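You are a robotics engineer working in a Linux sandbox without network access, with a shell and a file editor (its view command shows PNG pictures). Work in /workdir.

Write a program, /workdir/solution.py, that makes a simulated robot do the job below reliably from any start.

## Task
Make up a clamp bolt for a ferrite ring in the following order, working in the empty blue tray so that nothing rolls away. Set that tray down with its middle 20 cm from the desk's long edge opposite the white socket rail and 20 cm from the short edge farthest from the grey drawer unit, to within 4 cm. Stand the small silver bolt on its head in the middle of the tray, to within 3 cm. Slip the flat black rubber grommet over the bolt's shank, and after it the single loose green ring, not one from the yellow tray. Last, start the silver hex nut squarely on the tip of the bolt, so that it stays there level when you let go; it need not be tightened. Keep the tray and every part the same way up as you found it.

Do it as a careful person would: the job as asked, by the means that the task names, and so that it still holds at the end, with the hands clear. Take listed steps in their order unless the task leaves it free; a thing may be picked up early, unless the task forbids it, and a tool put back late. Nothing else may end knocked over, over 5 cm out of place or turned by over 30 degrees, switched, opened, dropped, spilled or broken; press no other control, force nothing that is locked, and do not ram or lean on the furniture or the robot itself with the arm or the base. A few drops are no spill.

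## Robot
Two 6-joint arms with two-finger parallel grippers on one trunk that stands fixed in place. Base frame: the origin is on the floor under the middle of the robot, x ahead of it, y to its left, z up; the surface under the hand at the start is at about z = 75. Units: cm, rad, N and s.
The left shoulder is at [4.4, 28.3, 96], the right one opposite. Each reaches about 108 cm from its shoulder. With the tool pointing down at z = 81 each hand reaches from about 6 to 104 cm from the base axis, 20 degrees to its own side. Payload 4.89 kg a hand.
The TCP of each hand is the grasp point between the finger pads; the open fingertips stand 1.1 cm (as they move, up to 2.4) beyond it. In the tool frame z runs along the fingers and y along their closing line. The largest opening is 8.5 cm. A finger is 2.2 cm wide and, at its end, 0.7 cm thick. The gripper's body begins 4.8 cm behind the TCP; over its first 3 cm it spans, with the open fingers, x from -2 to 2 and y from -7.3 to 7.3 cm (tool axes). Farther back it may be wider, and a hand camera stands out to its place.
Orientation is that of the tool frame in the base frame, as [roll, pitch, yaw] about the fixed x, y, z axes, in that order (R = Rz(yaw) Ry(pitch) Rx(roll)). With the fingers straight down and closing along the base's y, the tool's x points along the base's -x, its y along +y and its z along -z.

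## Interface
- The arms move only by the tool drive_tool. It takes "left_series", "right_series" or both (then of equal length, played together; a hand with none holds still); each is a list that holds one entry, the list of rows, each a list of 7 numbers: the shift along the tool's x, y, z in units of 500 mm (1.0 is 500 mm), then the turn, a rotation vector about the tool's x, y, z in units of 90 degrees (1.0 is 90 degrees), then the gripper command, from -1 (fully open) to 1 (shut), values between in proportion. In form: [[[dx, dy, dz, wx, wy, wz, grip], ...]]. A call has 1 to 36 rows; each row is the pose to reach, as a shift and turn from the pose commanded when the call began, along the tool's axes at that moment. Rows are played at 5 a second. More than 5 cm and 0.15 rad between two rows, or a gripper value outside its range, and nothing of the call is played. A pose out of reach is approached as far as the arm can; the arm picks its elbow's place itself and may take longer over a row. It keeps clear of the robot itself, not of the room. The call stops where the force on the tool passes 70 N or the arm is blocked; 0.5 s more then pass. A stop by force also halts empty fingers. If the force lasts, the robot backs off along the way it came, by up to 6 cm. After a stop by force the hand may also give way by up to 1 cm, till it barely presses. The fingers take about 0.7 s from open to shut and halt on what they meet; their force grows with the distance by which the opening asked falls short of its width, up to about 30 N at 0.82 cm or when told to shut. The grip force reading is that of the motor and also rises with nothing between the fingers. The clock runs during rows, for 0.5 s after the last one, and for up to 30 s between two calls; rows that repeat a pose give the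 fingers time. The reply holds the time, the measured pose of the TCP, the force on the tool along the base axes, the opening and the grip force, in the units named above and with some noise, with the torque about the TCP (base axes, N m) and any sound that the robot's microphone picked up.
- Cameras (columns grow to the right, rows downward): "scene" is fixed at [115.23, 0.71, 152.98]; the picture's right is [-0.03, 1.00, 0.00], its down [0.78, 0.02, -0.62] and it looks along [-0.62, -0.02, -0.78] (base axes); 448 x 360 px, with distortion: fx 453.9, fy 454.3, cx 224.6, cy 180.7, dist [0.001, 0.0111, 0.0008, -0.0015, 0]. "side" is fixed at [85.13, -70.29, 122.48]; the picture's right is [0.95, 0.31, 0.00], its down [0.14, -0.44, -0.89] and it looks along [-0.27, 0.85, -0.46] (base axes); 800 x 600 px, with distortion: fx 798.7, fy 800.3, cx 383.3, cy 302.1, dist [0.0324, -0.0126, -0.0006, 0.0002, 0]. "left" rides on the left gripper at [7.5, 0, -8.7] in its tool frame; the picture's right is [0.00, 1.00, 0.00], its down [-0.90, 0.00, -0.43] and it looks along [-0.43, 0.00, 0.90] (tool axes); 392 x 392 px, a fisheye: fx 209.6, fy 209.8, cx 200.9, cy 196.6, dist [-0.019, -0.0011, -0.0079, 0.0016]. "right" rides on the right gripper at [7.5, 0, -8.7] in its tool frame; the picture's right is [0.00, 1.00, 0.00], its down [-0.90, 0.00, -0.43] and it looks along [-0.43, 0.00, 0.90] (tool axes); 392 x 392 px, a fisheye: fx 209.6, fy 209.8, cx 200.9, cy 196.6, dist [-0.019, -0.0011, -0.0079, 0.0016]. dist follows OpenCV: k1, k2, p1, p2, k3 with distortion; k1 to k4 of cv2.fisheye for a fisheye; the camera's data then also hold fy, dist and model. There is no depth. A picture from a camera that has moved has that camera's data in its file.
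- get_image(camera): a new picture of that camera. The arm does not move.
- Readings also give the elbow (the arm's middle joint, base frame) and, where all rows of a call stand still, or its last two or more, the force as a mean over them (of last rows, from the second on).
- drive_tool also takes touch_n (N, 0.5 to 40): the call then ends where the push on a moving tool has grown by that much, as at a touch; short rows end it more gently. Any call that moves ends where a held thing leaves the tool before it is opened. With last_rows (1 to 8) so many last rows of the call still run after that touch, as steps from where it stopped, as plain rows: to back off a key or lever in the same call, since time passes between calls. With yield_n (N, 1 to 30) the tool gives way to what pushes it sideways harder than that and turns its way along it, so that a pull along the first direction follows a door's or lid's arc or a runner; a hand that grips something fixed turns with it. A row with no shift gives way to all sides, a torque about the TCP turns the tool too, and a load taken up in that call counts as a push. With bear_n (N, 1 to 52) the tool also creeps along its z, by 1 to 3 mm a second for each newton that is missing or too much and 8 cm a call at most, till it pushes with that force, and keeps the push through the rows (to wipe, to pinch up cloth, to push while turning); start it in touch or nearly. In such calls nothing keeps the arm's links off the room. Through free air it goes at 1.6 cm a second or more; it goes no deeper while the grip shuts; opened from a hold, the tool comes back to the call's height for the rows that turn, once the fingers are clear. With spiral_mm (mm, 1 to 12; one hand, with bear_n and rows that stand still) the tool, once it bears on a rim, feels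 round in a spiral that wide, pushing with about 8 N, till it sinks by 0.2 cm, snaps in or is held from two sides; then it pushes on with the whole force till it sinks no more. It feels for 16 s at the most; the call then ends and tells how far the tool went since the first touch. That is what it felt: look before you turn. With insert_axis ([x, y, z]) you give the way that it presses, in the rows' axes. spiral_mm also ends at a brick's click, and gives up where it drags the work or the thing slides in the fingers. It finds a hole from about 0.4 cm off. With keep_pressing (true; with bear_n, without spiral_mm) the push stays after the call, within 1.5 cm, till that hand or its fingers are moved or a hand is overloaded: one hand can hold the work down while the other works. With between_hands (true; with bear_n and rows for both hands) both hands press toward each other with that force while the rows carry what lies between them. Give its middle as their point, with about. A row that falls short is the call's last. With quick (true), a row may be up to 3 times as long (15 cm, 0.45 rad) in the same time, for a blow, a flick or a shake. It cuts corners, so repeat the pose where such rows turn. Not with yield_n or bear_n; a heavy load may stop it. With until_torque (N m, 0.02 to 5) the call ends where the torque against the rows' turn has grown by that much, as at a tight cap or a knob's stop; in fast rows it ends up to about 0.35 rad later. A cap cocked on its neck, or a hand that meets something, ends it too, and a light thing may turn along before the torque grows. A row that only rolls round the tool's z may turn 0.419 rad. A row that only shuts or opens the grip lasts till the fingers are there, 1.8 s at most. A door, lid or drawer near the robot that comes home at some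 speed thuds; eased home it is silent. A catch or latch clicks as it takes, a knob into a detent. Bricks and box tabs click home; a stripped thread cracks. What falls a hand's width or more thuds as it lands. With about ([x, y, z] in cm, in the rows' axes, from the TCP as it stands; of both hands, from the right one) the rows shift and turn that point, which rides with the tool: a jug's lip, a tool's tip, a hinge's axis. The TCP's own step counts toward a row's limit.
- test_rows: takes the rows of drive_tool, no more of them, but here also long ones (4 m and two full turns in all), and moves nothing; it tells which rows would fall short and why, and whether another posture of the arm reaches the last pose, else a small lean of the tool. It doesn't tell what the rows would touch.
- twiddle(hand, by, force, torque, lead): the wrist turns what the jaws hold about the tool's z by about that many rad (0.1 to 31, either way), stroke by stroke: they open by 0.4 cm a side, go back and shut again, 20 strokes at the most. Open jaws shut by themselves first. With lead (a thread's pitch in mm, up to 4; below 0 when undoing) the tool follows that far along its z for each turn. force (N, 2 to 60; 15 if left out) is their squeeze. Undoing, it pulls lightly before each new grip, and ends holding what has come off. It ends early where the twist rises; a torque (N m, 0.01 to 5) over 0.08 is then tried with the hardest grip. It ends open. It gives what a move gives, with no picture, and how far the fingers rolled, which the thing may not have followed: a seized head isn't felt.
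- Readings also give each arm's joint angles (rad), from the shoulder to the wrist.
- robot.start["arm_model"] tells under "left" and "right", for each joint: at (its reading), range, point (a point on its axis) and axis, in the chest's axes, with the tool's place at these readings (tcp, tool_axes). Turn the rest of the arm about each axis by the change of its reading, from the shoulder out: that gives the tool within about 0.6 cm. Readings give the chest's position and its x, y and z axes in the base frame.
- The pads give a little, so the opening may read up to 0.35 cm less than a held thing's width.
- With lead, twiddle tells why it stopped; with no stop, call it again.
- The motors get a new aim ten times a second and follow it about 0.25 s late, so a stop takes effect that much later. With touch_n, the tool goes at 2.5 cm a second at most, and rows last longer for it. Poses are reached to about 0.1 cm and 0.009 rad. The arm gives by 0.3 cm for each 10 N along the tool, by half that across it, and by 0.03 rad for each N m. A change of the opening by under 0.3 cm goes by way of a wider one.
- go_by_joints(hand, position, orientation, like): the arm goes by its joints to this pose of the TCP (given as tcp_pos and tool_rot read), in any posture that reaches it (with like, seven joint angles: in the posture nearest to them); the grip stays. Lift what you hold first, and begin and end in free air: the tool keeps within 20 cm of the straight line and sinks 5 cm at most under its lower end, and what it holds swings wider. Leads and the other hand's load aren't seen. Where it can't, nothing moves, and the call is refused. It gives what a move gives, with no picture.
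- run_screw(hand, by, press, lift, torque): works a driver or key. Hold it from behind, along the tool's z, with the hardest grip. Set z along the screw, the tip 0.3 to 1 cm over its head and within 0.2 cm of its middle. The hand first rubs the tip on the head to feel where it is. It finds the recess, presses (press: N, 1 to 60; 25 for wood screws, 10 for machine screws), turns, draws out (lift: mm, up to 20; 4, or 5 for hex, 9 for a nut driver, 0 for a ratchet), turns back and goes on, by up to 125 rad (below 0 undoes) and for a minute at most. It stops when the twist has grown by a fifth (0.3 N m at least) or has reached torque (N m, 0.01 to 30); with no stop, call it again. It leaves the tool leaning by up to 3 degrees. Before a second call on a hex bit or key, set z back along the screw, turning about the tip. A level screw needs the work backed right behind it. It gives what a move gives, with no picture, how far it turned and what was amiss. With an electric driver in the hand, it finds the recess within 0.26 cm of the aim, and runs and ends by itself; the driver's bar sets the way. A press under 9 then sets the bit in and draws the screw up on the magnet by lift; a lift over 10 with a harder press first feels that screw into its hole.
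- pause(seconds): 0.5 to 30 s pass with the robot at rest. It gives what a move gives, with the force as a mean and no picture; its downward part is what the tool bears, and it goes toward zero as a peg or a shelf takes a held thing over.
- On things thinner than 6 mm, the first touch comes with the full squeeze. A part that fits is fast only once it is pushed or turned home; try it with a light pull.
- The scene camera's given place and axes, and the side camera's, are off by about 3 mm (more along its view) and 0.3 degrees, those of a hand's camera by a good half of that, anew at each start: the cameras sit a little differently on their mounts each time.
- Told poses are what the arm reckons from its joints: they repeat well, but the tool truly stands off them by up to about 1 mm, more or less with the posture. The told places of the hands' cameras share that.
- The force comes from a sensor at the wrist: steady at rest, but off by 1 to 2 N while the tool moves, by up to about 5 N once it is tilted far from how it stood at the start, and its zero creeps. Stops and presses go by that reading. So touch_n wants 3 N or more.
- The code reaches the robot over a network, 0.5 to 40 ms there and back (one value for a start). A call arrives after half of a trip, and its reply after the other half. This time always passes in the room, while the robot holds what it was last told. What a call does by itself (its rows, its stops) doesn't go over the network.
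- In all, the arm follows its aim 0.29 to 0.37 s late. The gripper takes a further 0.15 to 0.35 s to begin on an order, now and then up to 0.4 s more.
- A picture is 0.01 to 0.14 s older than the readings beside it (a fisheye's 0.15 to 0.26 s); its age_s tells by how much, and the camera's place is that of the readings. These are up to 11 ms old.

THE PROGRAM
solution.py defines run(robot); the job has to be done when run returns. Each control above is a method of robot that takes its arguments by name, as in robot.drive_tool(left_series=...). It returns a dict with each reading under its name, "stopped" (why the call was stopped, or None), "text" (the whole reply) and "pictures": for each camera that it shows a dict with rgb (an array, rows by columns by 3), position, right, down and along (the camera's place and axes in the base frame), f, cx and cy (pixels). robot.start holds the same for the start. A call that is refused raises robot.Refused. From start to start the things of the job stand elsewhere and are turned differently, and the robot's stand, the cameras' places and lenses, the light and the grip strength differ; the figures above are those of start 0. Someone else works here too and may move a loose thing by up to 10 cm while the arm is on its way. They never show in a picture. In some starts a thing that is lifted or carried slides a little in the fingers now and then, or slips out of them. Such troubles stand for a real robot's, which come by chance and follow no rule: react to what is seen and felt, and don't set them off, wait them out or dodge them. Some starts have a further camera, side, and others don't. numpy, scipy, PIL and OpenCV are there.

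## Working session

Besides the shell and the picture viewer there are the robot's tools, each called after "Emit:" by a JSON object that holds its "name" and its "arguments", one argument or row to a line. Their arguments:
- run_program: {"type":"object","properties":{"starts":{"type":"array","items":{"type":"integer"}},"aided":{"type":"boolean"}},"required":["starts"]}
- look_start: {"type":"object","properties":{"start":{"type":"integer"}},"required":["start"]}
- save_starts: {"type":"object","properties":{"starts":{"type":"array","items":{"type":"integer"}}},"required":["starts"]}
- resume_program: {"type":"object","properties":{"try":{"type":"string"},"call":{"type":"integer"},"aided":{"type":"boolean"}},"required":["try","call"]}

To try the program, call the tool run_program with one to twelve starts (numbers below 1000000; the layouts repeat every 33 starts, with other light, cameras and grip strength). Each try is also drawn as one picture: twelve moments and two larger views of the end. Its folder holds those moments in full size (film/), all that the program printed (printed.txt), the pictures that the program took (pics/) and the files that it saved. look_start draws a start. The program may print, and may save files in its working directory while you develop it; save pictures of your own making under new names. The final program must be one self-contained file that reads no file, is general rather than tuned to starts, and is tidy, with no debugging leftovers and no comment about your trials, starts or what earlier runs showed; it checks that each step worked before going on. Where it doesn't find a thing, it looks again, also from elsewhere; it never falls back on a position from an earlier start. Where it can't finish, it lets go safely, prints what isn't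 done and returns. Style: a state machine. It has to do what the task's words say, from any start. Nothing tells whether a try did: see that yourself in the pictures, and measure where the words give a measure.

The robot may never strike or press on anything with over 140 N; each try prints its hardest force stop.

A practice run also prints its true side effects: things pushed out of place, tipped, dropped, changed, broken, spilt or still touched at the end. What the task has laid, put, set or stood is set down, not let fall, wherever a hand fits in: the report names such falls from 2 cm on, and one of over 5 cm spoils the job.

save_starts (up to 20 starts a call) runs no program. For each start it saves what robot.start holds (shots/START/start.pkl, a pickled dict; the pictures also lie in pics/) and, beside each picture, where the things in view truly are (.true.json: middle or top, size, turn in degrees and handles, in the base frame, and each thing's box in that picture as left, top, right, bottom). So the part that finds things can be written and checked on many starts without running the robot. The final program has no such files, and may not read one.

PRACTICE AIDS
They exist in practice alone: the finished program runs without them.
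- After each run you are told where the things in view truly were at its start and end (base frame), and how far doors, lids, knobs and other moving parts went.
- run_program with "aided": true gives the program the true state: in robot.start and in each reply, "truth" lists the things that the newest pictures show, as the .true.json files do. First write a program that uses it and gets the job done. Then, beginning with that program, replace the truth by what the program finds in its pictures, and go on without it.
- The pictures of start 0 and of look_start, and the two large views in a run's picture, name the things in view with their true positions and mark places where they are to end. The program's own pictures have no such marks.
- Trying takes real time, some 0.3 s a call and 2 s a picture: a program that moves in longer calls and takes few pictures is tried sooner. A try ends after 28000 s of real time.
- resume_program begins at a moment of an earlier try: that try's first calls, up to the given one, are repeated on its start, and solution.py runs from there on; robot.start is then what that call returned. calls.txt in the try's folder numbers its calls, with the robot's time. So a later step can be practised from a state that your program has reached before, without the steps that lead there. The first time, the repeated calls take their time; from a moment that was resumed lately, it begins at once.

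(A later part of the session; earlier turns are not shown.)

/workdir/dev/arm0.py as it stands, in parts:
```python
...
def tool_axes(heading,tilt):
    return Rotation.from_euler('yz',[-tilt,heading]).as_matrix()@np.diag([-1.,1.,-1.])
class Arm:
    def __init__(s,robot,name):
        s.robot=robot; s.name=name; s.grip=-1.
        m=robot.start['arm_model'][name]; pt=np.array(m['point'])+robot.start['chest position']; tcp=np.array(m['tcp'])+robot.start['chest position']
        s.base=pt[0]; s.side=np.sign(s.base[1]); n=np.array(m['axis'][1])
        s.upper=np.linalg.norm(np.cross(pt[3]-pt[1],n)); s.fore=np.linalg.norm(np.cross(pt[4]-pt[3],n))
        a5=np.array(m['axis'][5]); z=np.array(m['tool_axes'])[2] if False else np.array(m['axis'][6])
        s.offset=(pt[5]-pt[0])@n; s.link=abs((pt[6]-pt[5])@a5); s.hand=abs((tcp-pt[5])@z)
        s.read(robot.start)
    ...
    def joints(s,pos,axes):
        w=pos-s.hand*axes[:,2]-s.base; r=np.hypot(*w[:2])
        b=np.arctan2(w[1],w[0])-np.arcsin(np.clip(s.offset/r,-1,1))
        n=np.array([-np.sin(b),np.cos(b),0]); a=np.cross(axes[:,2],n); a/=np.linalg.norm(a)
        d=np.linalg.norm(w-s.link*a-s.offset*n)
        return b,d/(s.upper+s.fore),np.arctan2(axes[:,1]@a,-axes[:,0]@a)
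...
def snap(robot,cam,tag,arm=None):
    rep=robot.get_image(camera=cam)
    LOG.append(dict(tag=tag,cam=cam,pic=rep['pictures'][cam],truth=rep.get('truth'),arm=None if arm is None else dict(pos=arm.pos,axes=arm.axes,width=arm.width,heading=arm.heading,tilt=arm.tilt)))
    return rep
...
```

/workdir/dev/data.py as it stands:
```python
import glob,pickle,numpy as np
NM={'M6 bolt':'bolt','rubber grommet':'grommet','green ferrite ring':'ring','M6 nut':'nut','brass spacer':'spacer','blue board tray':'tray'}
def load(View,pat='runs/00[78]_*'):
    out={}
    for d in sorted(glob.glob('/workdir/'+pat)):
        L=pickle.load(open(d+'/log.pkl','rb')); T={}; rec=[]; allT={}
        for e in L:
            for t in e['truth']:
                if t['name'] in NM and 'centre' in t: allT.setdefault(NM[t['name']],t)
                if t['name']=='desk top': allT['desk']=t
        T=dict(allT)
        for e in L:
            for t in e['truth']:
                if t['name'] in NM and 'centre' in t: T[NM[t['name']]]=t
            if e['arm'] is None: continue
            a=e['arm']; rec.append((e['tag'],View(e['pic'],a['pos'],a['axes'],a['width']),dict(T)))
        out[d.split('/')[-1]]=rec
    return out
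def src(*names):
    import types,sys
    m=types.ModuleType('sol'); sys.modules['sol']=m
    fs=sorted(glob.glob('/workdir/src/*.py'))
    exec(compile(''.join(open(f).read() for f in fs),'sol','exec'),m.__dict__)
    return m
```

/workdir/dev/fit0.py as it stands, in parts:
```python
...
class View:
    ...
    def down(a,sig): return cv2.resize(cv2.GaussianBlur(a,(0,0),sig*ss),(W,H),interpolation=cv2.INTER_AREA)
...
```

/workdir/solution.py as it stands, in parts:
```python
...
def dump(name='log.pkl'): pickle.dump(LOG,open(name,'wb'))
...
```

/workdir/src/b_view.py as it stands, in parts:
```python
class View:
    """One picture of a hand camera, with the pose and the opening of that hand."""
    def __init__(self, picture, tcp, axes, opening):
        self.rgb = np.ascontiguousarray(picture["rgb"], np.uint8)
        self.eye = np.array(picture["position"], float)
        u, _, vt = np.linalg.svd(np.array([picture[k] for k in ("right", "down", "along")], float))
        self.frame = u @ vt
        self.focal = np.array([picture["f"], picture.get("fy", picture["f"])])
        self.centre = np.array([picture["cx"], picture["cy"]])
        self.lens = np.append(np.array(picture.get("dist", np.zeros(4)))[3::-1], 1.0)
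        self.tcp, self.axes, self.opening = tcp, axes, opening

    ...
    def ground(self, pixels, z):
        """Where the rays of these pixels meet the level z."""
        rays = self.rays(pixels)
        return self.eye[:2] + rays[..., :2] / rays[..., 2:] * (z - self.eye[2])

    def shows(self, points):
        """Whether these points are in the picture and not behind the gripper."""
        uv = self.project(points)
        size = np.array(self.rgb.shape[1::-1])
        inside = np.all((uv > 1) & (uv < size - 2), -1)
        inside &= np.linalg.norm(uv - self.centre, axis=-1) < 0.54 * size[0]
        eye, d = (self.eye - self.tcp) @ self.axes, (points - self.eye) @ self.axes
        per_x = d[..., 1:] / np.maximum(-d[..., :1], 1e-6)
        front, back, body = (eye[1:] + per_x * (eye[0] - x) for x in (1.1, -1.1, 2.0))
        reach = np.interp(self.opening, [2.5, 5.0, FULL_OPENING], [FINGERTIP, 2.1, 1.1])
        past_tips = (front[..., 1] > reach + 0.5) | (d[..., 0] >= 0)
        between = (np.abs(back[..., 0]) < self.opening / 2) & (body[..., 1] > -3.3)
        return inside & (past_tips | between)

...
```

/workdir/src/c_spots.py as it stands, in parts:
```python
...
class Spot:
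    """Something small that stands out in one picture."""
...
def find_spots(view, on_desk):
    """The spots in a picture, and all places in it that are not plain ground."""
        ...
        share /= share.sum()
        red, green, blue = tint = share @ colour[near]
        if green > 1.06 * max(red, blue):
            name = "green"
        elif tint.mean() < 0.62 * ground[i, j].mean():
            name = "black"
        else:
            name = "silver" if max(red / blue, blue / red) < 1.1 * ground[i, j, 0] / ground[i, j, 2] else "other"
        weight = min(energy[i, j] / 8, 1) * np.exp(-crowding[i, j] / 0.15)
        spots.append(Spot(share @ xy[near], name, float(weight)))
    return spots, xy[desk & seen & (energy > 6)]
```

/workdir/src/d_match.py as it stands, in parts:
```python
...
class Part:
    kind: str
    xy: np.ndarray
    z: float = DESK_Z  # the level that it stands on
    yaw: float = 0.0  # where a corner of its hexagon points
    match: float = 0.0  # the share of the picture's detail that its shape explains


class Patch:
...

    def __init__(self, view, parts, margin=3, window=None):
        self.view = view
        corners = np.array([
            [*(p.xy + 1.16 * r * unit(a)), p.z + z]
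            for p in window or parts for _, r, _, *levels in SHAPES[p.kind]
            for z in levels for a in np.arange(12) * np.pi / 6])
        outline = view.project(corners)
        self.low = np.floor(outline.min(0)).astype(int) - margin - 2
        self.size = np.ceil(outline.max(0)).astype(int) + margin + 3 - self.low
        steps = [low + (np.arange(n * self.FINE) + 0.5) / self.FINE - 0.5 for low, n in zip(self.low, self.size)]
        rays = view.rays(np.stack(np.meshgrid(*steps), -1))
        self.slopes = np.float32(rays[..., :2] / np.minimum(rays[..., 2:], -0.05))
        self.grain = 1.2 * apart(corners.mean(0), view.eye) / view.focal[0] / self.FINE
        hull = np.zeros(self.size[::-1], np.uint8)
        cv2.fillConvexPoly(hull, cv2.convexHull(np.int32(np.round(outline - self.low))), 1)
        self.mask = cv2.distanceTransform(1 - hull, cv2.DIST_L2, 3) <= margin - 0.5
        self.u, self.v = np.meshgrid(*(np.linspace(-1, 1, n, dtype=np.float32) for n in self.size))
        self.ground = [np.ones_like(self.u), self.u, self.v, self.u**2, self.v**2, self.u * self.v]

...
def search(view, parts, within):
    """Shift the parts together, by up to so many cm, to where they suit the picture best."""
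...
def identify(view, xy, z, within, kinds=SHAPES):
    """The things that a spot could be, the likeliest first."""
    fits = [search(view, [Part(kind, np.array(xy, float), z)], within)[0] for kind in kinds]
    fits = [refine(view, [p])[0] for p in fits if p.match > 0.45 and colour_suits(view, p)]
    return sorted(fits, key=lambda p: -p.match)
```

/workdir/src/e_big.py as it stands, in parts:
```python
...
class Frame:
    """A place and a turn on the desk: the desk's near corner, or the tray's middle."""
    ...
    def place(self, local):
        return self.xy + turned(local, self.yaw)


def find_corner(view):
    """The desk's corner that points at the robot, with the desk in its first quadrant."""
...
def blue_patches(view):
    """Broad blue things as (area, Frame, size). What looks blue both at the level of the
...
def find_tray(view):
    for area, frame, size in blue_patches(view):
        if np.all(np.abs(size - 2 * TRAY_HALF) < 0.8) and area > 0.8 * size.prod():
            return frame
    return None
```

```bash
cd /workdir; python - <<'EOF'
s=open('src/c_spots.py').read()
s=s.replace("""        weight = min(energy[i, j] / 8, 1) * np.exp(-crowding[i, j] / 0.15)
        spots.append(Spot(share @ xy[near], name, float(weight)))
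""","""        middle = np.round(share @ np.argwhere(near)).astype(int)
        weight = min(energy[i, j] / 8, 1) * np.exp(-crowding[tuple(middle)] / 0.15)
        spots.append(Spot(share @ xy[near], name, float(weight)))
""")
open('src/c_spots.py','w').write(s)
EOF
cat > src/a_head.py <<'EOF'
"""Make up a clamp bolt in the blue tray: tray, bolt, grommet, ferrite ring, nut.

Things are found with the hand cameras by fitting their known shapes to the pictures.
Lengths are in cm and angles in rad, in the robot's base frame.
"""
from collections import Counter
from dataclasses import dataclass, replace
from enum import Enum, auto
from itertools import product

import cv2
import numpy as np
from numpy.lib.stride_tricks import sliding_window_view
from scipy.optimize import least_squares
from scipy.spatial.transform import Rotation

DESK_Z = 75.0
DESK_SIZE = np.array([80.0, 160.0])
TRAY_GOAL = np.array([20.0, 20.0])  # from the desk's corner away from the rail and the drawers
TRAY_HALF = np.array([7.5, 5.5])
TRAY_HEIGHT = 2.2
TRAY_SKIN = 0.2
TRAY_FLOOR = DESK_Z + TRAY_SKIN

FULL_OPENING = 8.5
FINGER_HALF = 1.1
CARRY = 3.0  # this far above the desk a load clears the tray's rim and the bolt
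AHEAD = 2.8  # this far ahead of the fingers a thing is in plain view of the hand's camera

# Each kind of thing as upright prisms: (sides or 0 if round, half width, hole radius, foot, top).
SHAPES = {
    "bolt": ((6, 0.5, 0.0, 0.0, 0.4), (0, 0.3, 0.0, 0.4, 2.0)),
    "grommet": ((0, 0.8, 0.41, 0.0, 0.5),),
    "ring": ((0, 1.13, 0.73, 0.0, 1.0),),
    "nut": ((6, 0.5, 0.26, 0.0, 0.5),),
    "spacer": ((6, 0.4, 0.18, 0.0, 1.0),),
}
COLOURS = {"bolt": "silver", "grommet": "black", "ring": "green", "nut": "silver"}
# How each is gripped: (width between the pads, height of the fingertips above its foot).
GRIPS = {"tray": (0.2, 0.8), "bolt": (0.58, 0.6), "grommet": (1.6, 0.12), "ring": (2.35, 0.3), "nut": (1.0, 0.12)}
# The finished stack from the bottom up, with the height of each foot above the tray's floor.
SEATS = {"bolt": 0.0, "grommet": 0.4, "ring": 0.9, "nut": 2.0}


class Setback(Exception):
    """A step did not work."""


def wrap(angle, period=2 * np.pi):
    return (angle + period / 2) % period - period / 2


def unit(angle):
    return np.array([np.cos(angle), np.sin(angle)])


def turned(xy, angle):
    c, s = unit(angle)
    return np.asarray(xy) @ np.array([[c, s], [-s, c]])


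def at(xy, z):
    xy = np.asarray(xy, float)
    return np.concatenate([xy, np.full(xy.shape[:-1] + (1,), z)], -1)


def apart(a, b):
    return float(np.linalg.norm(np.subtract(a, b)))


def fingertip(opening):
    """How far the fingers reach beyond the TCP."""
    return np.interp(opening, [2.3, 3.5, 5.0, FULL_OPENING], [2.42, 2.32, 2.11, 1.1])


EOF
sed -i 's/        reach = np.interp(self.opening, \[2.5, 5.0, FULL_OPENING\], \[FINGERTIP, 2.1, 1.1\])\n//' src/b_view.py
python - <<'EOF'
s=open('/workdir/src/b_view.py').read()
s=s.replace("        reach = np.interp(self.opening, [2.5, 5.0, FULL_OPENING], [FINGERTIP, 2.1, 1.1])\n","")
s=s.replace("(front[..., 1] > reach + 0.5)","(front[..., 1] > fingertip(self.opening) + 0.5)")
s=s.replace("for x in (1.1, -1.1, 2.0))","for x in (FINGER_HALF, -FINGER_HALF, 2.0))")
open('/workdir/src/b_view.py','w').write(s)
EOF
cat > src/f_arm.py <<'EOF'
@dataclass(frozen=True)
class Pose:
    """The fingers point down and close across the heading; a tilt leans them along the heading."""

    pos: np.ndarray
    heading: float
    tilt: float = 0.0

    @property
    def axes(self):
        (c, s), (ct, st) = unit(self.heading), unit(self.tilt)
        return np.array([[-ct * c, -s, st * c], [-ct * s, c, st * s], [-st, 0.0, -ct]])

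    def shifted(self, xy=(0.0, 0.0), z=0.0):
        return replace(self, pos=self.pos + at(xy, z))

    def peeking(self, z):
        """Raised by z and moved aside, so that the camera sees what was under the fingers."""
        return self.shifted(AHEAD * unit(self.heading), z)

    @staticmethod
    def putting(offset, place, heading, tilt=0.0):
        """The pose that puts a point, given in the tool frame, at a place."""
        return Pose(place - Pose(place, heading, tilt).axes @ offset, heading, tilt)

    @staticmethod
    def gripping(xy, z, heading, tilt, opening):
        """The pose that has the fingers around xy with their lowest, rounded, corner at z."""
        radius, side = 0.4, np.clip(tilt / 0.1, -1, 1)
        pose = Pose.putting([0.45 * side, 0, fingertip(opening) - radius], at(xy, z + radius), heading, tilt)
        return pose.shifted(z=(FINGER_HALF - radius - 0.45) * abs(np.sin(tilt)))


class Arm:
    """One arm with its gripper and its camera."""

    def __init__(self, robot, name):
        self.robot, self.name = robot, name
        model, chest = robot.start["arm_model"][name], np.array(robot.start["chest position"])
        point, axis = np.array(model["point"]), np.array(model["axis"])
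        self.base = chest + point[0]
        self.length = sum(np.linalg.norm(np.cross(point[b] - point[a], axis[1])) for a, b in ((1, 3), (3, 4)))
        self.sidestep = (point[5] - point[0]) @ axis[1]
        self.link = abs((point[6] - point[5]) @ axis[5])
        self.hand = abs((model["tcp"] - point[5]) @ axis[6])
        self.asked = FULL_OPENING
        self.load = None  # the opening on the thing that is held
        self.read(robot.start)
        self.camera = (robot.start["pictures"][name]["position"] - self.pose.pos) @ self.axes

    def read(self, reply):
        self.axes = Rotation.from_euler("xyz", reply[f"{self.name}_tool_rot"]).as_matrix()
        self.opening = reply[f"{self.name}_width"]
        heading, tilt = np.arctan2(-self.axes[0, 1], self.axes[1, 1]), np.arctan2(-self.axes[2, 0], -self.axes[2, 2])
        self.pose = Pose(np.array(reply[f"{self.name}_tcp_pos"], float), heading, tilt)

    def wrist(self, pose):
        return pose.pos - self.hand * pose.axes[:, 2] - self.base

    def bearing(self, wrist):
        """The heading of the plane in which the arm bends."""
        return np.arctan2(wrist[1], wrist[0]) - np.arcsin(np.clip(self.sidestep / np.hypot(*wrist[:2]), -1, 1))

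    def strain(self, pose):
        """How awkward a pose is for this arm: infinite if out of reach."""
        wrist, axes = self.wrist(pose), pose.axes
        c, s = unit(self.bearing(wrist))
        x, y, z = axes[:, 2]
        link = np.array([-z * c, -z * s, x * c + y * s])
        link /= np.linalg.norm(link)
        stretch = apart(wrist, self.link * link + self.sidestep * np.array([-s, c, 0])) / self.length
        roll = abs(np.arctan2(axes[:, 1] @ link, -axes[:, 0] @ link))
        return 0.5 * stretch + 0.03 * roll if 0.3 < stretch < 0.97 and roll < 2.8 else np.inf

    def path(self, goal, step):
        """Poses up to the goal. The wrist goes straight and never rolls through its limit."""
        ends = self.pose, goal
        wrists = [self.wrist(p) for p in ends]
        rolls = [wrap(p.heading - self.bearing(w)) for p, w in zip(ends, wrists)]
        turn = abs(rolls[1] + self.bearing(wrists[1]) - rolls[0] - self.bearing(wrists[0]))
        lean = abs(goal.tilt - self.pose.tilt)
        length = apart(*wrists) + self.hand * (lean + turn * max(abs(p.tilt) for p in ends))
        count = int(np.ceil(max(length / step, (np.hypot(turn, lean) + 0.3 * apart(*wrists) / 50) / 0.13, 1)))
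        first, last = ([*w[:2], p.pos[2], r, p.tilt] for w, p, r in zip(wrists, ends, rolls))
        poses = []
        for *wrist, z, roll, tilt in np.linspace(first, last, count + 1)[1:]:
            heading = self.bearing(wrist) + roll
            poses.append(Pose(at(self.base[:2] + wrist + self.hand * np.sin(tilt) * unit(heading), z), heading, tilt))
        return poses

    def drive(self, poses, **options):
        """Play these poses in one call; tells whether the robot stopped it."""
        grip = float(1 - 2 * self.asked / FULL_OPENING)
        rows = [[*((p.pos - self.pose.pos) @ self.axes / 50).tolist(),
                 *(Rotation.from_matrix(self.axes.T @ p.axes).as_rotvec() / (np.pi / 2)).tolist(), grip] for p in poses]
        reply = self.robot.drive_tool(**{f"{self.name}_series": [rows]}, **options)
        self.read(reply)
        if self.load is not None and self.opening < self.load - min(0.25, 0.6 * self.load):
            self.load = None
            raise Setback("the load slipped out of the fingers")
        return reply["stopped"]

    def move(self, goal, step=4.5):
        while True:
            poses = self.path(goal, step)
            stopped = self.drive(poses[:33] + poses[:33][-1:] * 3)
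            if stopped or apart(self.pose.pos, poses[:33][-1].pos) > 1.0:
                raise Setback(f"the {self.name} arm did not get there: {stopped or 'out of reach'}")
            if len(poses) <= 33:
                return

    def travel(self, goal, opening=FULL_OPENING):
        """Take the empty hand somewhere, well above the things on the desk."""
        clear = DESK_Z + 8.0
        if self.pose.pos[2] < clear - 1:
            self.move(self.pose.shifted(z=clear - self.pose.pos[2]))
        self.asked = opening
        if goal.pos[2] < clear - 1:
            self.move(goal.shifted(z=clear - goal.pos[2]))
        self.move(goal)

    def lower(self, goal, beyond=0.35):
        """Go slowly down to a pose, and a little beyond, till something is touched.
        Returns how far above the pose that was, or None if there was no touch."""
        height = np.inf
        for _ in range(4):
            if not self.drive(self.path(goal.shifted(z=-beyond), 0.17)[:36], touch_n=4):
                return None
            before, height = height, self.pose.pos[2] - goal.pos[2]
            if height < 0.2 or before - height < 0.1:
                break
        return height

    def close(self, width):
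        """Grip a thing of about this width; tells whether that is what the fingers met."""
        self.asked = max(width - 0.55, 0.0)
        self.drive([self.pose] * 8)
        self.load = self.opening if max(width - 0.25, 0.1) < self.opening < width + 0.25 else None
        return self.load is not None

    def release(self, gap=1.0):
        self.asked, self.load = min(self.opening + gap, FULL_OPENING), None
        self.drive([self.pose] * 7)

    def park(self):
        self.travel(Pose(np.array([45.0, 1.25 * self.base[1], DESK_Z + 23]), 0.0))

    def look(self):
        picture = self.robot.get_image(camera=self.name)["pictures"][self.name]
        return View(picture, self.pose.pos, self.axes, self.opening)


EOF
python - <<'EOF'
import sys,pickle; sys.path.insert(0,'/workdir/dev')
import data,numpy as np
S=data.src()
class R: start=pickle.load(open('/workdir/shots/0/start.pkl','rb'))
exec(open('/workdir/dev/arm0.py').read())
for n in ('left','right'):
    a=S.Arm(R,n); o=Arm(R,n); print(a.base,a.length,a.sidestep,a.link,a.hand,a.camera)
    for pos,h,t in (([90,0,78],0.3,0.2),([70,-20,85],2.5,-0.4),([60,10,95],-1.5,0.3)):
        b,d,r=o.joints(np.array(pos,float),tool_axes(h,t)); print(a.strain(S.Pose(np.array(pos,float),h,t)),0.5*d+0.03*abs(r),np.abs(S.Pose(0,h,t).axes-tool_axes(h,t)).max())
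    p=a.path(S.Pose(np.array([90,0,80.]),2.5,-0.4),4.5); print(len(p),p[-1],max(S.apart(x.pos,y.pos) for x,y in zip(p,p[1:])))
print([np.round(pickle.load(open(f'/workdir/shots/{s}/start.pkl','rb'))['pictures']['left']['position']-np.array(pickle.load(open(f'/workdir/shots/{s}/start.pkl','rb'))['left_tcp_pos']),2).tolist() for s in range(6)])
EOF
```

```text
[ 5.99 42.01 96.  ] 81.7068331786011 -13.394746999999999 9.993757 24.206846000000002 [ 7.44999277 -0.00922362 -8.760007  ]
inf 0.5073534339497473 1.1102230246251565e-16
inf 0.5208968184835143 1.1102230246251565e-16
0.3569923264946528 0.3569923264946528 2.220446049250313e-16
22 Pose(pos=array([9.0000000e+01, 4.4408921e-15, 8.0000000e+01]), heading=np.float64(2.5000000000000004), tilt=np.float64(-0.4)) 2.360592266036727
[  5.99 -41.99  96.  ] 81.695458607641 13.395591 10.001316 24.212596 [ 7.52002382 -0.05180436 -8.66003222]
0.4807818260959699 0.48078182609596976 1.1102230246251565e-16
0.39020195008767944 0.39020195008767933 1.1102230246251565e-16
0.5110146498063698 0.5110146498063697 2.220446049250313e-16
22 Pose(pos=array([ 9.00000000e+01, -2.66453526e-15,  8.00000000e+01]), heading=np.float64(2.4999999999999996), tilt=np.float64(-0.4)) 2.766256800679378
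[[-7.45, -0.01, 8.76], [-7.52, 0.02, 8.74], [-7.46, 0.02, 8.78], [-7.49, 0.06, 8.74], [-7.55, 0.01, 8.75], [-7.44, -0.02, 8.78]]
```

```bash
cd /workdir; python - <<'EOF'
s=open('src/d_match.py').read()
s=s.replace('''    match: float = 0.0  # the share of the picture's detail that its shape explains
''','''    match: float = 0.0  # the share of the picture's detail that its shape explains
    held: bool = False
''')
s=s.replace("def __init__(self, view, parts, margin=3, window=None):","def __init__(self, view, parts, margin=3):").replace("for p in window or parts for","for p in parts for")
s=s.replace('''        self.u, self.v = np.meshgrid(''','''        if parts[0].held:  # only what lies between the pads counts
            pixels = np.stack(np.meshgrid(*map(np.arange, self.size)), -1) + self.low
            across = (view.ground(pixels, corners[:, 2].max()) - parts[0].xy) @ view.axes[:2, 1]
            self.mask &= np.abs(across) < view.opening / 2 - 0.08
        self.u, self.v = np.meshgrid(''')
open('src/d_match.py','w').write(s)
EOF
cat > src/g_job.py <<'EOF'
HEADINGS = np.radians(np.arange(0, 360, 10))
TILTS = np.array([0.0, -0.1, 0.1, -0.2, 0.2, -0.3, 0.3, -0.4, 0.4, -0.5, 0.5, -0.6])


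def room_for_fingers(obstacles, xy, heading, tilt, opening):
    """The gap between the nearest obstacle and the fingers or the camera's line of sight."""
    along, across = turned(obstacles - xy, -heading).T
    lean = TRAY_HEIGHT * np.tan(tilt)
    gaps = np.maximum(along - FINGER_HALF - max(-lean, 0), -along - FINGER_HALF - max(lean, 0) - 0.7)
    gaps = np.hypot(np.maximum(gaps, 0), np.maximum(np.abs(across) - opening / 2 - 0.9, 0))
    return gaps.min(initial=np.inf)


def tray_walls(tray):
    steps = np.linspace(-1, 1, 31)
    return tray.place(TRAY_HALF * [p for s in steps for p in ((s, -1), (s, 1), (-1, s), (1, s))])


@dataclass(frozen=True)
class Hold:
    """A part in the fingers, as its foot's place in the tool frame."""

    kind: str
    offset: np.ndarray
    seen: np.ndarray  # where the camera, close up and with its own errors, shows that place
    turn: float  # the part's yaw from the hand's heading


class State(Enum):
    FIND_DESK = auto()
    SURVEY = auto()
    SET_TRAY = auto()
    STAND_BOLT = auto()
    ADD_GROMMET = auto()
    ADD_RING = auto()
    START_NUT = auto()
    INSPECT = auto()
    LET_GO = auto()
    DONE = auto()
    GIVE_UP = auto()


BUILD = [State.STAND_BOLT, State.ADD_GROMMET, State.ADD_RING, State.START_NUT, State.DONE]


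class Job:
    """The state machine. Each state's method returns the next state; a Setback leads to LET_GO."""

    TRIES = 6

    def __init__(self, robot):
        self.arms = [Arm(robot, "right"), Arm(robot, "left")]
        self.arm = None  # the one at work
        self.corner = None
        self.tray = None  # once it stands at its goal
        self.tray_leads = []
        self.spots = []
        self.stack = []

    def run(self):
        handlers = {
            State.FIND_DESK: self.find_desk,
            State.SURVEY: self.survey,
            State.SET_TRAY: self.set_tray,
            State.STAND_BOLT: self.stand_bolt,
            State.ADD_GROMMET: lambda: self.mount("grommet"),
            State.ADD_RING: lambda: self.mount("ring"),
            State.START_NUT: lambda: self.mount("nut"),
            State.INSPECT: self.inspect,
            State.LET_GO: self.let_go,
        }
        state, tries = State.FIND_DESK, Counter()
        while state in handlers:
            tries[state] += 1
            if tries[state] > self.TRIES * (5 if state in (State.INSPECT, State.LET_GO) else 1):
                state = State.GIVE_UP
                break
            try:
                state = handlers[state]()
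            except Setback as setback:
                print(f"{state.name}: {setback}")
                state = State.LET_GO
        self.finish(state)

    # Looking

    def use(self, arm):
        if arm is not self.arm:
            for other in [self.arm] if self.arm else self.arms:
                if other is not arm:
                    other.park()
            self.arm = arm

    def easiest(self, options):
        """Of options (cost, arm, poses, ...), the cheapest whose poses are all within reach."""
        best, choice = np.inf, None
        for cost, arm, poses, *rest in options:
            cost += 0.1 * (arm is not self.arm)
            if cost < best:
                cost += max(arm.strain(p) for p in poses) + 0.02 * abs(wrap(poses[0].heading - arm.pose.heading))
                if cost < best:
                    best, choice = cost, (arm, poses[0], *rest)
        if choice is None:
            raise Setback("it is out of reach")
        return choice

    def look_at(self, xy, distance=17.0, slant=0.35, headings=HEADINGS):
        """A picture in which this place is at a slant from the way that the fingers point."""
        ray = distance * np.array([-np.sin(slant), 0, np.cos(slant)])
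        arm, pose = self.easiest(
            (abs(tilt) + 0.7 * max(tilt, 0), arm, [Pose.putting(arm.camera + ray, at(xy, DESK_Z), heading, tilt)])
            for tilt, heading, arm in product(TILTS, headings, self.arms))
        self.use(arm)
        arm.travel(pose)
        return arm.look()

    def on_desk(self, xy):
        local = self.corner.local(xy)
        return np.all((local > 0) & (local < DESK_SIZE), -1)

    def level(self, xy):
        return TRAY_FLOOR if self.tray and np.all(np.abs(self.tray.local(xy)) < TRAY_HALF) else DESK_Z

    def scan(self, shift=0.0):
        """Look over all of the desk that is within reach."""
        self.spots, self.tray_leads = [], []
        for row, across in enumerate(np.arange(12.0, DESK_SIZE[0], 20) + shift):
            for along in (np.arange(12.0, DESK_SIZE[1], 21) + shift)[::-1 if row % 2 else 1]:
                xy = self.corner.place([across, along])
                if min(apart(xy, arm.base[:2]) for arm in self.arms) < 104:
                    view = self.look_at(xy, 28, 0.15)
                    self.spots += find_spots(view, self.on_desk)[0]
                    self.tray_leads += [(area, frame.xy) for area, frame, _ in blue_patches(view)
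                                        if 20 < area < 200 and self.on_desk(frame.xy)]

    def best_lead(self, colour, tried):
        """The place with the clearest spots of this colour, and how clear they are."""
        spots = [s for s in self.spots if s.colour == colour and all(apart(s.xy, xy) > 1.5 for xy in tried)]
        scores = [s.weight / 100 + sum(sorted(t.weight for t in spots if apart(s.xy, t.xy) < 1.3)[-2:]) / 2 for s in spots]
        return (spots[np.argmax(scores)].xy, max(scores)) if spots else (None, 0.0)

    def locate(self, kind):
        """A loose part of this kind and the obstacles around it, from a close look."""
        for least, shift in ((0.55, 0.0), (0.3, 9.0), (0.05, None)):
            tried = [part.xy for part in self.stack[:1]]
            for _ in range(8):
                xy, score = self.best_lead(COLOURS[kind], tried)
                if score < least:
                    break
                view = self.look_at(xy)
                spots, obstacles = find_spots(view, self.on_desk)
                self.spots = [s for s in self.spots if apart(s.xy, xy) > 2.5]
                self.spots += [replace(s, weight=1.5 * s.weight) for s in spots if apart(s.xy, xy) < 13]
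                fits = identify(view, xy, self.level(xy), 1.0)
                if fits and fits[0].kind == kind and fits[0].match > 0.75:
                    return fits[0], obstacles[np.linalg.norm(obstacles - fits[0].xy, axis=1) > SHAPES[kind][0][1] + 1.1]
                tried.append(xy)
            if shift is not None:
                self.scan(shift)
        raise Setback(f"the {kind} is nowhere to be seen")

    def locate_tray(self):
        for shift in (9.0, None):
            for _, xy in sorted(self.tray_leads, key=lambda lead: -lead[0])[:3]:
                for _ in range(2):
                    view = self.look_at(xy, 25, 0.1)
                    tray, patches = find_tray(view), blue_patches(view)
                    if tray:
                        self.tray_leads = [(np.inf, tray.xy)]
                        return tray, view
                    xy = patches[0][1].xy if patches else xy
            if shift is not None:
                self.scan(shift)
        raise Setback("the tray is nowhere to be seen")

    def measure(self, parts, within=0.7):
        """Where these parts stand now, by a new picture from where the hand is."""
        view = self.arm.look()
        parts = refine(view, search(view, parts, within))
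        if parts[0].match < 0.6:
            raise Setback(f"the {parts[-1].kind} is no longer where it was")
        return parts

    # Handling

    def pick(self, part, obstacles):
        """Grip a part where it stands, with upright fingers if they reach that far."""
        width, height = GRIPS[part.kind]
        opening = 2 * SHAPES[part.kind][0][1] + 1.4
        headings = part.yaw + np.pi / 6 + np.arange(6) * np.pi / 3 if part.kind == "nut" else HEADINGS
        if self.tray:
            obstacles = np.vstack([obstacles, tray_walls(self.tray)])

        def options():
            for tilt, heading in product(TILTS, headings):
                pose = Pose.gripping(part.xy, part.z, heading, tilt, opening)
                crowding = max(1.2 - room_for_fingers(obstacles, part.xy, heading, tilt, opening), 0)
                cost = 0.7 * (tilt != 0) + abs(tilt) + max(tilt, 0) + 2 * crowding**2
                yield from ((cost, arm, [pose, pose.peeking(CARRY + 2)]) for arm in self.arms)

        arm, pose = self.easiest(options())
        self.use(arm)
        arm.travel(pose.peeking(CARRY), opening + 2)
        part, = self.measure([part])
        pose = Pose.gripping(part.xy, part.z, pose.heading, pose.tilt, opening)
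        arm.asked = opening
        arm.move(pose.shifted(z=2.6))
        touch = arm.lower(pose)
        if touch is None or touch > 0.3:
            raise Setback(f"the fingers did not get down beside the {part.kind}")
        arm.move(pose.shifted(z=touch + height + 0.3))
        arm.move(pose.shifted(z=touch + height + fingertip(width) - fingertip(opening)))
        close_up, = self.measure([part], 0.4)
        if not arm.close(width):
            raise Setback(f"the fingers closed on {arm.opening:.2f} cm, not on the {part.kind}")
        self.spots = [s for s in self.spots if apart(s.xy, part.xy) > 2.0]
        foot = (at(part.xy, part.z + touch) - arm.pose.pos) @ arm.axes
        seen = (at(close_up.xy, part.z) - arm.pose.pos) @ arm.axes
        return Hold(part.kind, foot * [1, 0, 1], seen, part.yaw - pose.heading)

    def carry(self, pose):
        """Lift the load clear of the desk and take it to above where this pose would set it down."""
        arm = self.arm
        arm.move(arm.pose.shifted(z=pose.pos[2] - arm.pose.pos[2]), 1.0)
        arm.move(pose, 2.5)

    def set_down(self, pose, name):
        arm = self.arm
        touch = arm.lower(pose)
        if touch is None or touch > 0.3:
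            raise Setback(f"the {name} did not come down flat")
        arm.release()
        arm.move(arm.pose.shifted(z=CARRY), 1.0)

    def put_in_tray(self, hold, places):
        """Stand the held part on the tray's floor, at whichever place leaves most room."""
        arm, opening = self.arm, self.arm.opening + 1.0
        obstacles = np.vstack([tray_walls(self.tray)] + [p.xy + 1.1 * unit(a) for p in self.stack[:1] for a in HEADINGS])

        def options():
            for xy, heading in product(self.tray.place(places), HEADINGS):
                pose = Pose.putting(hold.offset, at(xy, TRAY_FLOOR), heading, arm.pose.tilt)
                crowding = max(1.2 - room_for_fingers(obstacles, xy, heading, pose.tilt, opening), 0)
                yield 2 * crowding**2, arm, [pose, pose.shifted(z=CARRY)], xy

        _, pose, xy = self.easiest(options())
        self.carry(pose.shifted(z=CARRY))
        self.set_down(pose, hold.kind)
        self.spots.append(Spot(xy, COLOURS[hold.kind], 3.0))
        return Part(hold.kind, xy, TRAY_FLOOR)

    def seen_in_hand(self, hold, view):
        arm = self.arm
        foot = arm.pose.pos + arm.axes @ hold.seen
        part, = search(view, [Part(hold.kind, foot[:2], foot[2], arm.pose.heading + hold.turn, held=True)], 0.45)
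        for _ in range(2):
            part, = refine(view, [part])
        return (at(part.xy, part.z) - arm.pose.pos) @ arm.axes, part.match

    # States

    def find_desk(self):
        for xy in ((50, -8), (45, 5), (45, -22), (62, -5), (35, -8)):
            self.corner = find_corner(self.look_at(xy, 29, 0.15, [0.0]))
            if self.corner:
                return State.SURVEY
        raise Setback("the desk's corner is nowhere to be seen")

    def survey(self):
        self.scan()
        return State.SET_TRAY

    def set_tray(self):
        goal = self.corner.place(TRAY_GOAL)
        obstacles = find_spots(self.look_at(goal, 24, 0.1), self.on_desk)[1]
        tray, view = self.locate_tray()
        obstacles = np.vstack([obstacles, find_spots(view, self.on_desk)[1]])
        obstacles = obstacles[np.any(np.abs(tray.local(obstacles)) > TRAY_HALF + 1.5, -1)]
        width, height = GRIPS["tray"]

        def grips():
            for tilt, side, along, flip in product(TILTS, range(4), (0, -3, 3), (0, np.pi)):
                outward, wall = unit(side * np.pi / 2), side * np.pi / 2 + np.pi / 2
                xy = tray.place(outward * (TRAY_HALF - TRAY_SKIN / 2) + along * unit(wall))
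                pose = Pose.gripping(xy, DESK_Z + height, tray.yaw + wall + flip, tilt, width)
                crowding = max(1.2 - room_for_fingers(obstacles, xy, pose.heading, tilt, 2.2), 0)
                cost = abs(tilt) + 0.15 * apart(xy, tray.xy) + 2 * crowding**2
                yield from ((cost, arm, [pose, pose.shifted(z=6)]) for arm in self.arms)

        arm, grip = self.easiest(grips())
        offset = (at(tray.xy, DESK_Z) - grip.pos) @ grip.axes

        def places():
            near = obstacles[np.linalg.norm(obstacles - goal, axis=1) < 15]
            for shift, turn in product([(0, 0)] + [r * unit(a) for r in (1.1, 2.2) for a in HEADINGS[::3]], HEADINGS):
                place = Frame(goal + shift, tray.yaw + turn)
                room = np.linalg.norm(np.maximum(np.abs(place.local(near)) - TRAY_HALF, 0), axis=1).min(initial=9)
                pose = Pose.putting(offset, at(place.xy, DESK_Z), grip.heading + turn, grip.tilt)
                if room > 0.3:
                    yield 0.2 * np.hypot(*shift) + 0.2 * max(3.5 - room, 0) ** 2, arm, [pose, pose.shifted(z=6)], place

        _, pose, place = self.easiest(places())
        self.use(arm)
        arm.travel(grip.shifted(z=2.5), 2.2)
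        if arm.lower(grip, 0.0) is not None:
            raise Setback("the fingers did not get down astride the tray's wall")
        if not arm.close(width):
            raise Setback("the fingers missed the tray's wall")
        self.tray_leads = [(np.inf, place.xy), (200, (tray.xy + place.xy) / 2), (199, tray.xy)]
        self.carry(pose.shifted(z=CARRY))
        self.set_down(pose, "tray")
        return State.INSPECT

    def stand_bolt(self):
        self.stack = [self.put_in_tray(self.pick(*self.locate("bolt")), [(0.0, 0.0)])]
        return State.INSPECT

    def mount(self, kind):
        """Put a part onto the bolt. One that needs leaning fingers is brought into the tray first."""
        aside = [(-4.1, 0.0), (4.1, 0.0)]
        hold = self.pick(*self.locate(kind))
        if abs(self.arm.pose.tilt) > 0.05:
            self.put_in_tray(hold, aside)
            hold = self.pick(*self.locate(kind))
        arm = self.arm
        arm.move(arm.pose.shifted(z=0.5), 1.0)
        gripped, _ = self.seen_in_hand(hold, arm.look())
        seat = TRAY_FLOOR + SEATS[kind]
        _, pose = self.easiest((0, arm, [Pose.putting(hold.offset, at(self.stack[0].xy, TRAY_FLOOR), heading).peeking(CARRY)])
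                               for heading in (self.tray.yaw, self.tray.yaw + np.pi))
        self.carry(pose)
        view = arm.look()
        self.stack = refine(view, search(view, self.stack, 0.8))
        now, match = self.seen_in_hand(replace(hold, seen=gripped), view)
        print("held", kind, hold.offset.round(3), hold.seen.round(3), gripped.round(3), now.round(3), match)
        offset = np.array([hold.offset[0], now[1], hold.offset[2]])
        pose = Pose.putting(offset, at(self.stack[0].xy, seat), pose.heading)
        over_tip = SEATS["nut"] - SEATS[kind]
        for z in (0.9, 0.6, 0.35):
            arm.move(pose.shifted(z=over_tip + z))
        self.set_down(pose, kind)
        self.stack.append(Part(kind, self.stack[0].xy, seat, pose.heading + hold.turn))
        return State.INSPECT

    def inspect(self):
        """See how far the job has come."""
        if not self.stack:
            self.tray = self.locate_tray()[0]
            if apart(self.corner.local(self.tray.xy), TRAY_GOAL) > 3.0:
                self.tray = None
                return State.SET_TRAY
            return State.STAND_BOLT
        view = self.look_at(self.stack[0].xy, 16, 0.42)
        self.stack = refine(view, search(view, self.stack, 0.8))
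        return BUILD[len(self.stack)]

    def let_go(self):
        """Leave whatever is held standing on what is under it, and get the hand clear."""
        arm = self.arm
        if arm.load is not None:
            arm.lower(arm.pose.shifted(z=DESK_Z + 2.0 - arm.pose.pos[2]), 0.0)
        arm.release()
        arm.move(arm.pose.shifted(z=CARRY), 1.0)
        return State.INSPECT if self.corner else State.FIND_DESK

    def finish(self, state):
        self.arm.park()
        if state is not State.DONE:
            steps = ["tray", *SEATS][len(self.stack) + (self.tray is not None):]
            print("Not done:", ", ".join(steps))


def run(robot):
    Job(robot).run()
EOF
cat > dev/rec.py <<'EOF'


# ---------------- dev recorder ----------------
import pickle as _pk, sys as _sys, time as _time, traceback as _tb
_LOG = []; _T = {}; _ST = {"t": 0.0, "calls": 0}
_NM = {'M6 bolt': 'bolt', 'rubber grommet': 'grommet', 'green ferrite ring': 'ring', 'M6 nut': 'nut', 'brass spacer': 'spacer', 'blue board tray': 'tray'}
def _upd(rep):
    for t in rep.get('truth') or []:
        if t['name'] in _NM and 'centre' in t: _T[_NM[t['name']]] = t
def _tr():
    return ' '.join(f"{k[0]}({t['centre'][0]},{t['centre'][1]},{t['centre'][2]}{'' if not t.get('tilt') else ',T%d' % t['tilt']})" for k, t in sorted(_T.items()) if k != 'spacer')
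class _Robot:
    def __init__(s, r): s.r = r; s.start = r.start; s.Refused = r.Refused; _upd(r.start)
    def get_image(s, **k):
        _ST['calls'] += 1; rep = s.r.get_image(**k); _upd(rep); _ST['pic'] = rep['pictures'][k['camera']]; return rep
    def drive_tool(s, **k):
        _ST['calls'] += 1; rep = s.r.drive_tool(**k); _upd(rep); _ST['t'] = rep['time']; _ST['rep'] = rep
        if rep['stopped'] and 'changed by as much' not in rep['stopped']: _say('STOP', rep['stopped'], rep['text'][-300:].replace('\n', ' '))
        return rep
    def __getattr__(s, n): return getattr(s.r, n)
def _say(*a): _OUT.append(f"[{_ST['calls']} {_ST['t']:.0f}s] " + ' '.join(str(x) for x in a))
_OUT = []
_look = Arm.look
def _look2(self):
    v = _look(self); f = _sys._getframe(1); names = []
    while f and len(names) < 3:
        if not f.f_code.co_name.startswith(('_', '<', 'run')): names.append(f.f_code.co_name)
        f = f.f_back
    _LOG.append(dict(tag='/'.join(names[::-1]), cam=self.name, pic=_ST['pic'], T=dict(_T), call=_ST['calls'], fits=[], arm=dict(pos=self.pose.pos, axes=self.axes, width=self.opening)))
    return v
Arm.look = _look2
_refine = refine
def refine(view, parts, *a, **k):
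    out = _refine(view, parts, *a, **k)
    _LOG[-1]['fits'].append([dict(vars(p)) for p in out])
    _say(f"  #{len(_LOG)-1} {_LOG[-1]['tag']}", ' '.join(f"{p.kind}{'H' if p.held else ''}({p.xy[0]:.2f},{p.xy[1]:.2f})" for p in out), f"m{out[0].match:.2f}")
    return out
def _wrap(cls, name, fmt):
    f = getattr(cls, name)
    def g(self, *a, **k):
        r = f(self, *a, **k); _say(name, fmt(self, a, r)); return r
    g.__code__ = g.__code__.replace(co_name='_' + name); setattr(cls, name, g)
_wrap(Arm, 'lower', lambda s, a, r: f"{s.name} {None if r is None else round(r, 2)} err {(s.pose.pos - a[0].pos)[:2].round(2)} F{_ST['rep'][s.name + '_contact_force']} h{s.pose.heading:.2f} t{s.pose.tilt:.2f}")
_wrap(Arm, 'close', lambda s, a, r: f"{r} w{s.opening} gf{_ST['rep'][s.name + '_gripper_force']}")
for _n in ('find_desk', 'survey', 'set_tray', 'stand_bolt', 'mount', 'inspect', 'let_go'):
    _wrap(Job, _n, lambda s, a, r: f"{a} -> {r.name} {_tr()}")
_print = print
def print(*a):
    _say('PRINT', *a)
    if not str(a[0]).startswith('held'): _print(f"[{_ST['calls']}]", *a)
_run = run
def run(robot):
    t = _time.process_time()
    try: _run(_Robot(robot))
    except Exception: _print(_tb.format_exc()[-1500:])
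    finally:
        _pk.dump(_LOG, open('log.pkl', 'wb')); open('trace.txt', 'w').write('\n'.join(_OUT) + '\n')
        _print('calls', _ST['calls'], 'pics', len(_LOG), 'cpu', round(_time.process_time() - t))
EOF
cat > build.sh <<'EOF'
#!/bin/sh
cd /workdir
if [ "$1" = final ]; then cat src/*.py > solution.py; else cat src/*.py dev/rec.py $2 > solution.py; fi
python -m py_compile solution.py && wc -l solution.py
EOF
chmod +x build.sh; ./build.sh dev
```

```text
984 solution.py
```

Emit:
{"name": "run_program", "arguments": {
  "starts": [0,30],
  "aided": true
}}

```text
start 0: the program ran to its end; ended at 1074 s after 538 calls; force stops 0; side effects: none; picture: runs/009_start0/film.png
truly, at the start (base frame, cm): blue board tray middle [76.2, 15.3, 76.1], turned -121.0 degrees; desk top top [120.2, 21.2, 75.0], turned -135.0 degrees; M6 bolt middle [85.6, 3.4, 76.0], turned 61.0 degrees; blue board tray top [76.2, 15.3, 75.2], turned -121.0 degrees; rubber grommet middle [68.4, 4.8, 75.2], turned -36.0 degrees; green ferrite ring middle [82.4, -0.3, 75.5], turned -39.0 degrees; M6 nut middle [84.6, -18.5, 75.2], turned 61.0 degrees; green plug middle [83.6, -35.4, 75.3], turned -98.0 degrees; brass spacer middle [84.8, -8.6, 75.5], turned -135.0 degrees; transformer wire middle [85.6, -39.5, 75.3]; transformer wire middle [85.9, -39.5, 75.3]; driver dust cap middle [88.3, -37.3, 75.8], turned -43.0 degrees; gate transformer board middle [83.8, -44.4, 76.4], turned 40.0 degrees; driver board middle [90.8, -35.0, 76.0], turned 47.0 degrees; power bridge board middle [95.4, -40.6, 77.8], turned 45.0 degrees
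truly, at the end (base frame, cm): blue board tray middle [63.3, -4.7, 76.1], turned 179.0 degrees; desk top top [120.2, 21.2, 75.0], turned -135.0 degrees; M6 bolt middle [63.3, -4.8, 76.2], turned -18.0 degrees; blue board tray top [63.3, -4.7, 75.2], turned 179.0 degrees; rubber grommet middle [63.2, -4.7, 77.2], turned 34.0 degrees; green ferrite ring middle [82.4, -0.3, 75.5], turned -39.0 degrees; M6 nut middle [84.6, -18.5, 75.2], turned 61.0 degrees
truly, parts that move: bench supply voltage knob turns from 0 (shut) to 270 (open) degrees: 0 at the start, 0 to 0 on the way, 0 at the end; bench supply current limit knob turns from 0 (shut) to 270 (open) degrees: 135 at the start, 135 to 135 on the way, 135 at the end; bench supply power button slides from 0 (shut) to 2 (open) mm: -0 at the start, -0 to -0 on the way, -0 at the end; pulse rate knob turns from 0 (shut) to 270 (open) degrees: 0 at the start, 0 to 0 on the way, 0 at the end; yellow-ringed fibre plug's bayonet sleeve turns from 90 (shut) to 0 (open) degrees: 0 at the start, 0 to 0 on the way, -0 at the end; pulse width knob turns from 0 (shut) to 270 (open) degrees: 0 at the start, 0 to 0 on the way, 0 at the end; kit tester function knob turns from 0 (shut) to 270 (open) degrees: 0 at the start, 0 to 0 on the way, 0 at the end; pulse box power button slides from 0 (shut) to 2 (open) mm: -0 at the start, -0 to -0 on the way, -0 at the end
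[90] ADD_GROMMET: the grommet did not come down flat
[173] ADD_GROMMET: the grommet is nowhere to be seen
[256] ADD_GROMMET: the grommet is nowhere to be seen
[358] ADD_GROMMET: the grommet is nowhere to be seen
[436] ADD_GROMMET: the grommet is nowhere to be seen
[531] ADD_GROMMET: the grommet is nowhere to be seen
[538] Not done: grommet, ring, nut
calls 538 pics 192 cpu 85

start 30: the program ran to its end; ended at 923 s after 458 calls; force stops 0; side effects: none; picture: runs/009_start30/film.png
truly, at the start (base frame, cm): blue board tray middle [88.8, 26.7, 76.1], turned 166.0 degrees; desk top top [120.2, 21.2, 75.0], turned -135.0 degrees; M6 bolt middle [82.0, 13.9, 76.0], turned -96.0 degrees; blue board tray top [88.8, 26.7, 75.2], turned 166.0 degrees; rubber grommet middle [80.2, 3.3, 75.2], turned 7.0 degrees; green ferrite ring middle [94.8, -6.6, 75.5], turned -143.0 degrees; M6 nut middle [76.4, -32.2, 75.2], turned -175.0 degrees; green plug middle [83.6, -35.4, 75.3], turned -98.0 degrees; gate transformer board middle [83.8, -44.4, 76.4], turned 40.0 degrees; transformer wire middle [85.6, -39.5, 75.3]; transformer wire middle [85.9, -39.4, 75.3]; blue plug middle [83.3, -48.8, 76.0], turned -131.0 degrees; driver dust cap middle [88.3, -37.3, 75.8], turned -43.0 degrees; driver board middle [90.9, -35.0, 76.0], turned 47.0 degrees; pulse rate knob middle [86.5, -49.9, 76.2], turned to 0.0 degrees (shut 0.0, open 270.0); brass spacer middle [84.4, -9.0, 75.5], turned -135.0 degrees
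truly, at the end (base frame, cm): blue board tray middle [63.7, -6.8, 76.1], turned 146.0 degrees; desk top top [120.2, 21.2, 75.0], turned -135.0 degrees; M6 bolt middle [63.6, -6.9, 76.2], turned -115.0 degrees; blue board tray top [63.7, -6.8, 75.2], turned 146.0 degrees; rubber grommet middle [63.6, -6.7, 77.2], turned -10.0 degrees; green ferrite ring middle [94.8, -6.6, 75.5], turned -143.0 degrees; M6 nut middle [76.4, -32.2, 75.2], turned -175.0 degrees; blue plug middle [83.3, -48.8, 76.0], turned -131.0 degrees
truly, parts that move: pulse rate knob turns from 0 (shut) to 270 (open) degrees: 0 at the start, 0 to 0 on the way, 0 at the end; bench supply voltage knob turns from 0 (shut) to 270 (open) degrees: 0 at the start, 0 to 0 on the way, 0 at the end; bench supply current limit knob turns from 0 (shut) to 270 (open) degrees: 135 at the start, 135 to 135 on the way, 135 at the end; bench supply power button slides from 0 (shut) to 2 (open) mm: -0 at the start, -0 to -0 on the way, -0 at the end; yellow-ringed fibre plug's bayonet sleeve turns from 90 (shut) to 0 (open) degrees: 0 at the start, 0 to 0 on the way, -0 at the end; pulse width knob turns from 0 (shut) to 270 (open) degrees: 0 at the start, 0 to 0 on the way, 0 at the end; kit tester function knob turns from 0 (shut) to 270 (open) degrees: 0 at the start, 0 to 0 on the way, 0 at the end; pulse box power button slides from 0 (shut) to 2 (open) mm: -0 at the start, -0 to -0 on the way, -0 at the end
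[86] ADD_GROMMET: the grommet did not come down flat
[161] ADD_GROMMET: the grommet is nowhere to be seen
[227] ADD_GROMMET: the grommet is nowhere to be seen
[301] ADD_GROMMET: the grommet is nowhere to be seen
[373] ADD_GROMMET: the grommet is nowhere to be seen
[451] ADD_GROMMET: the grommet is nowhere to be seen
[458] Not done: grommet, ring, nut
calls 458 pics 179 cpu 78
```

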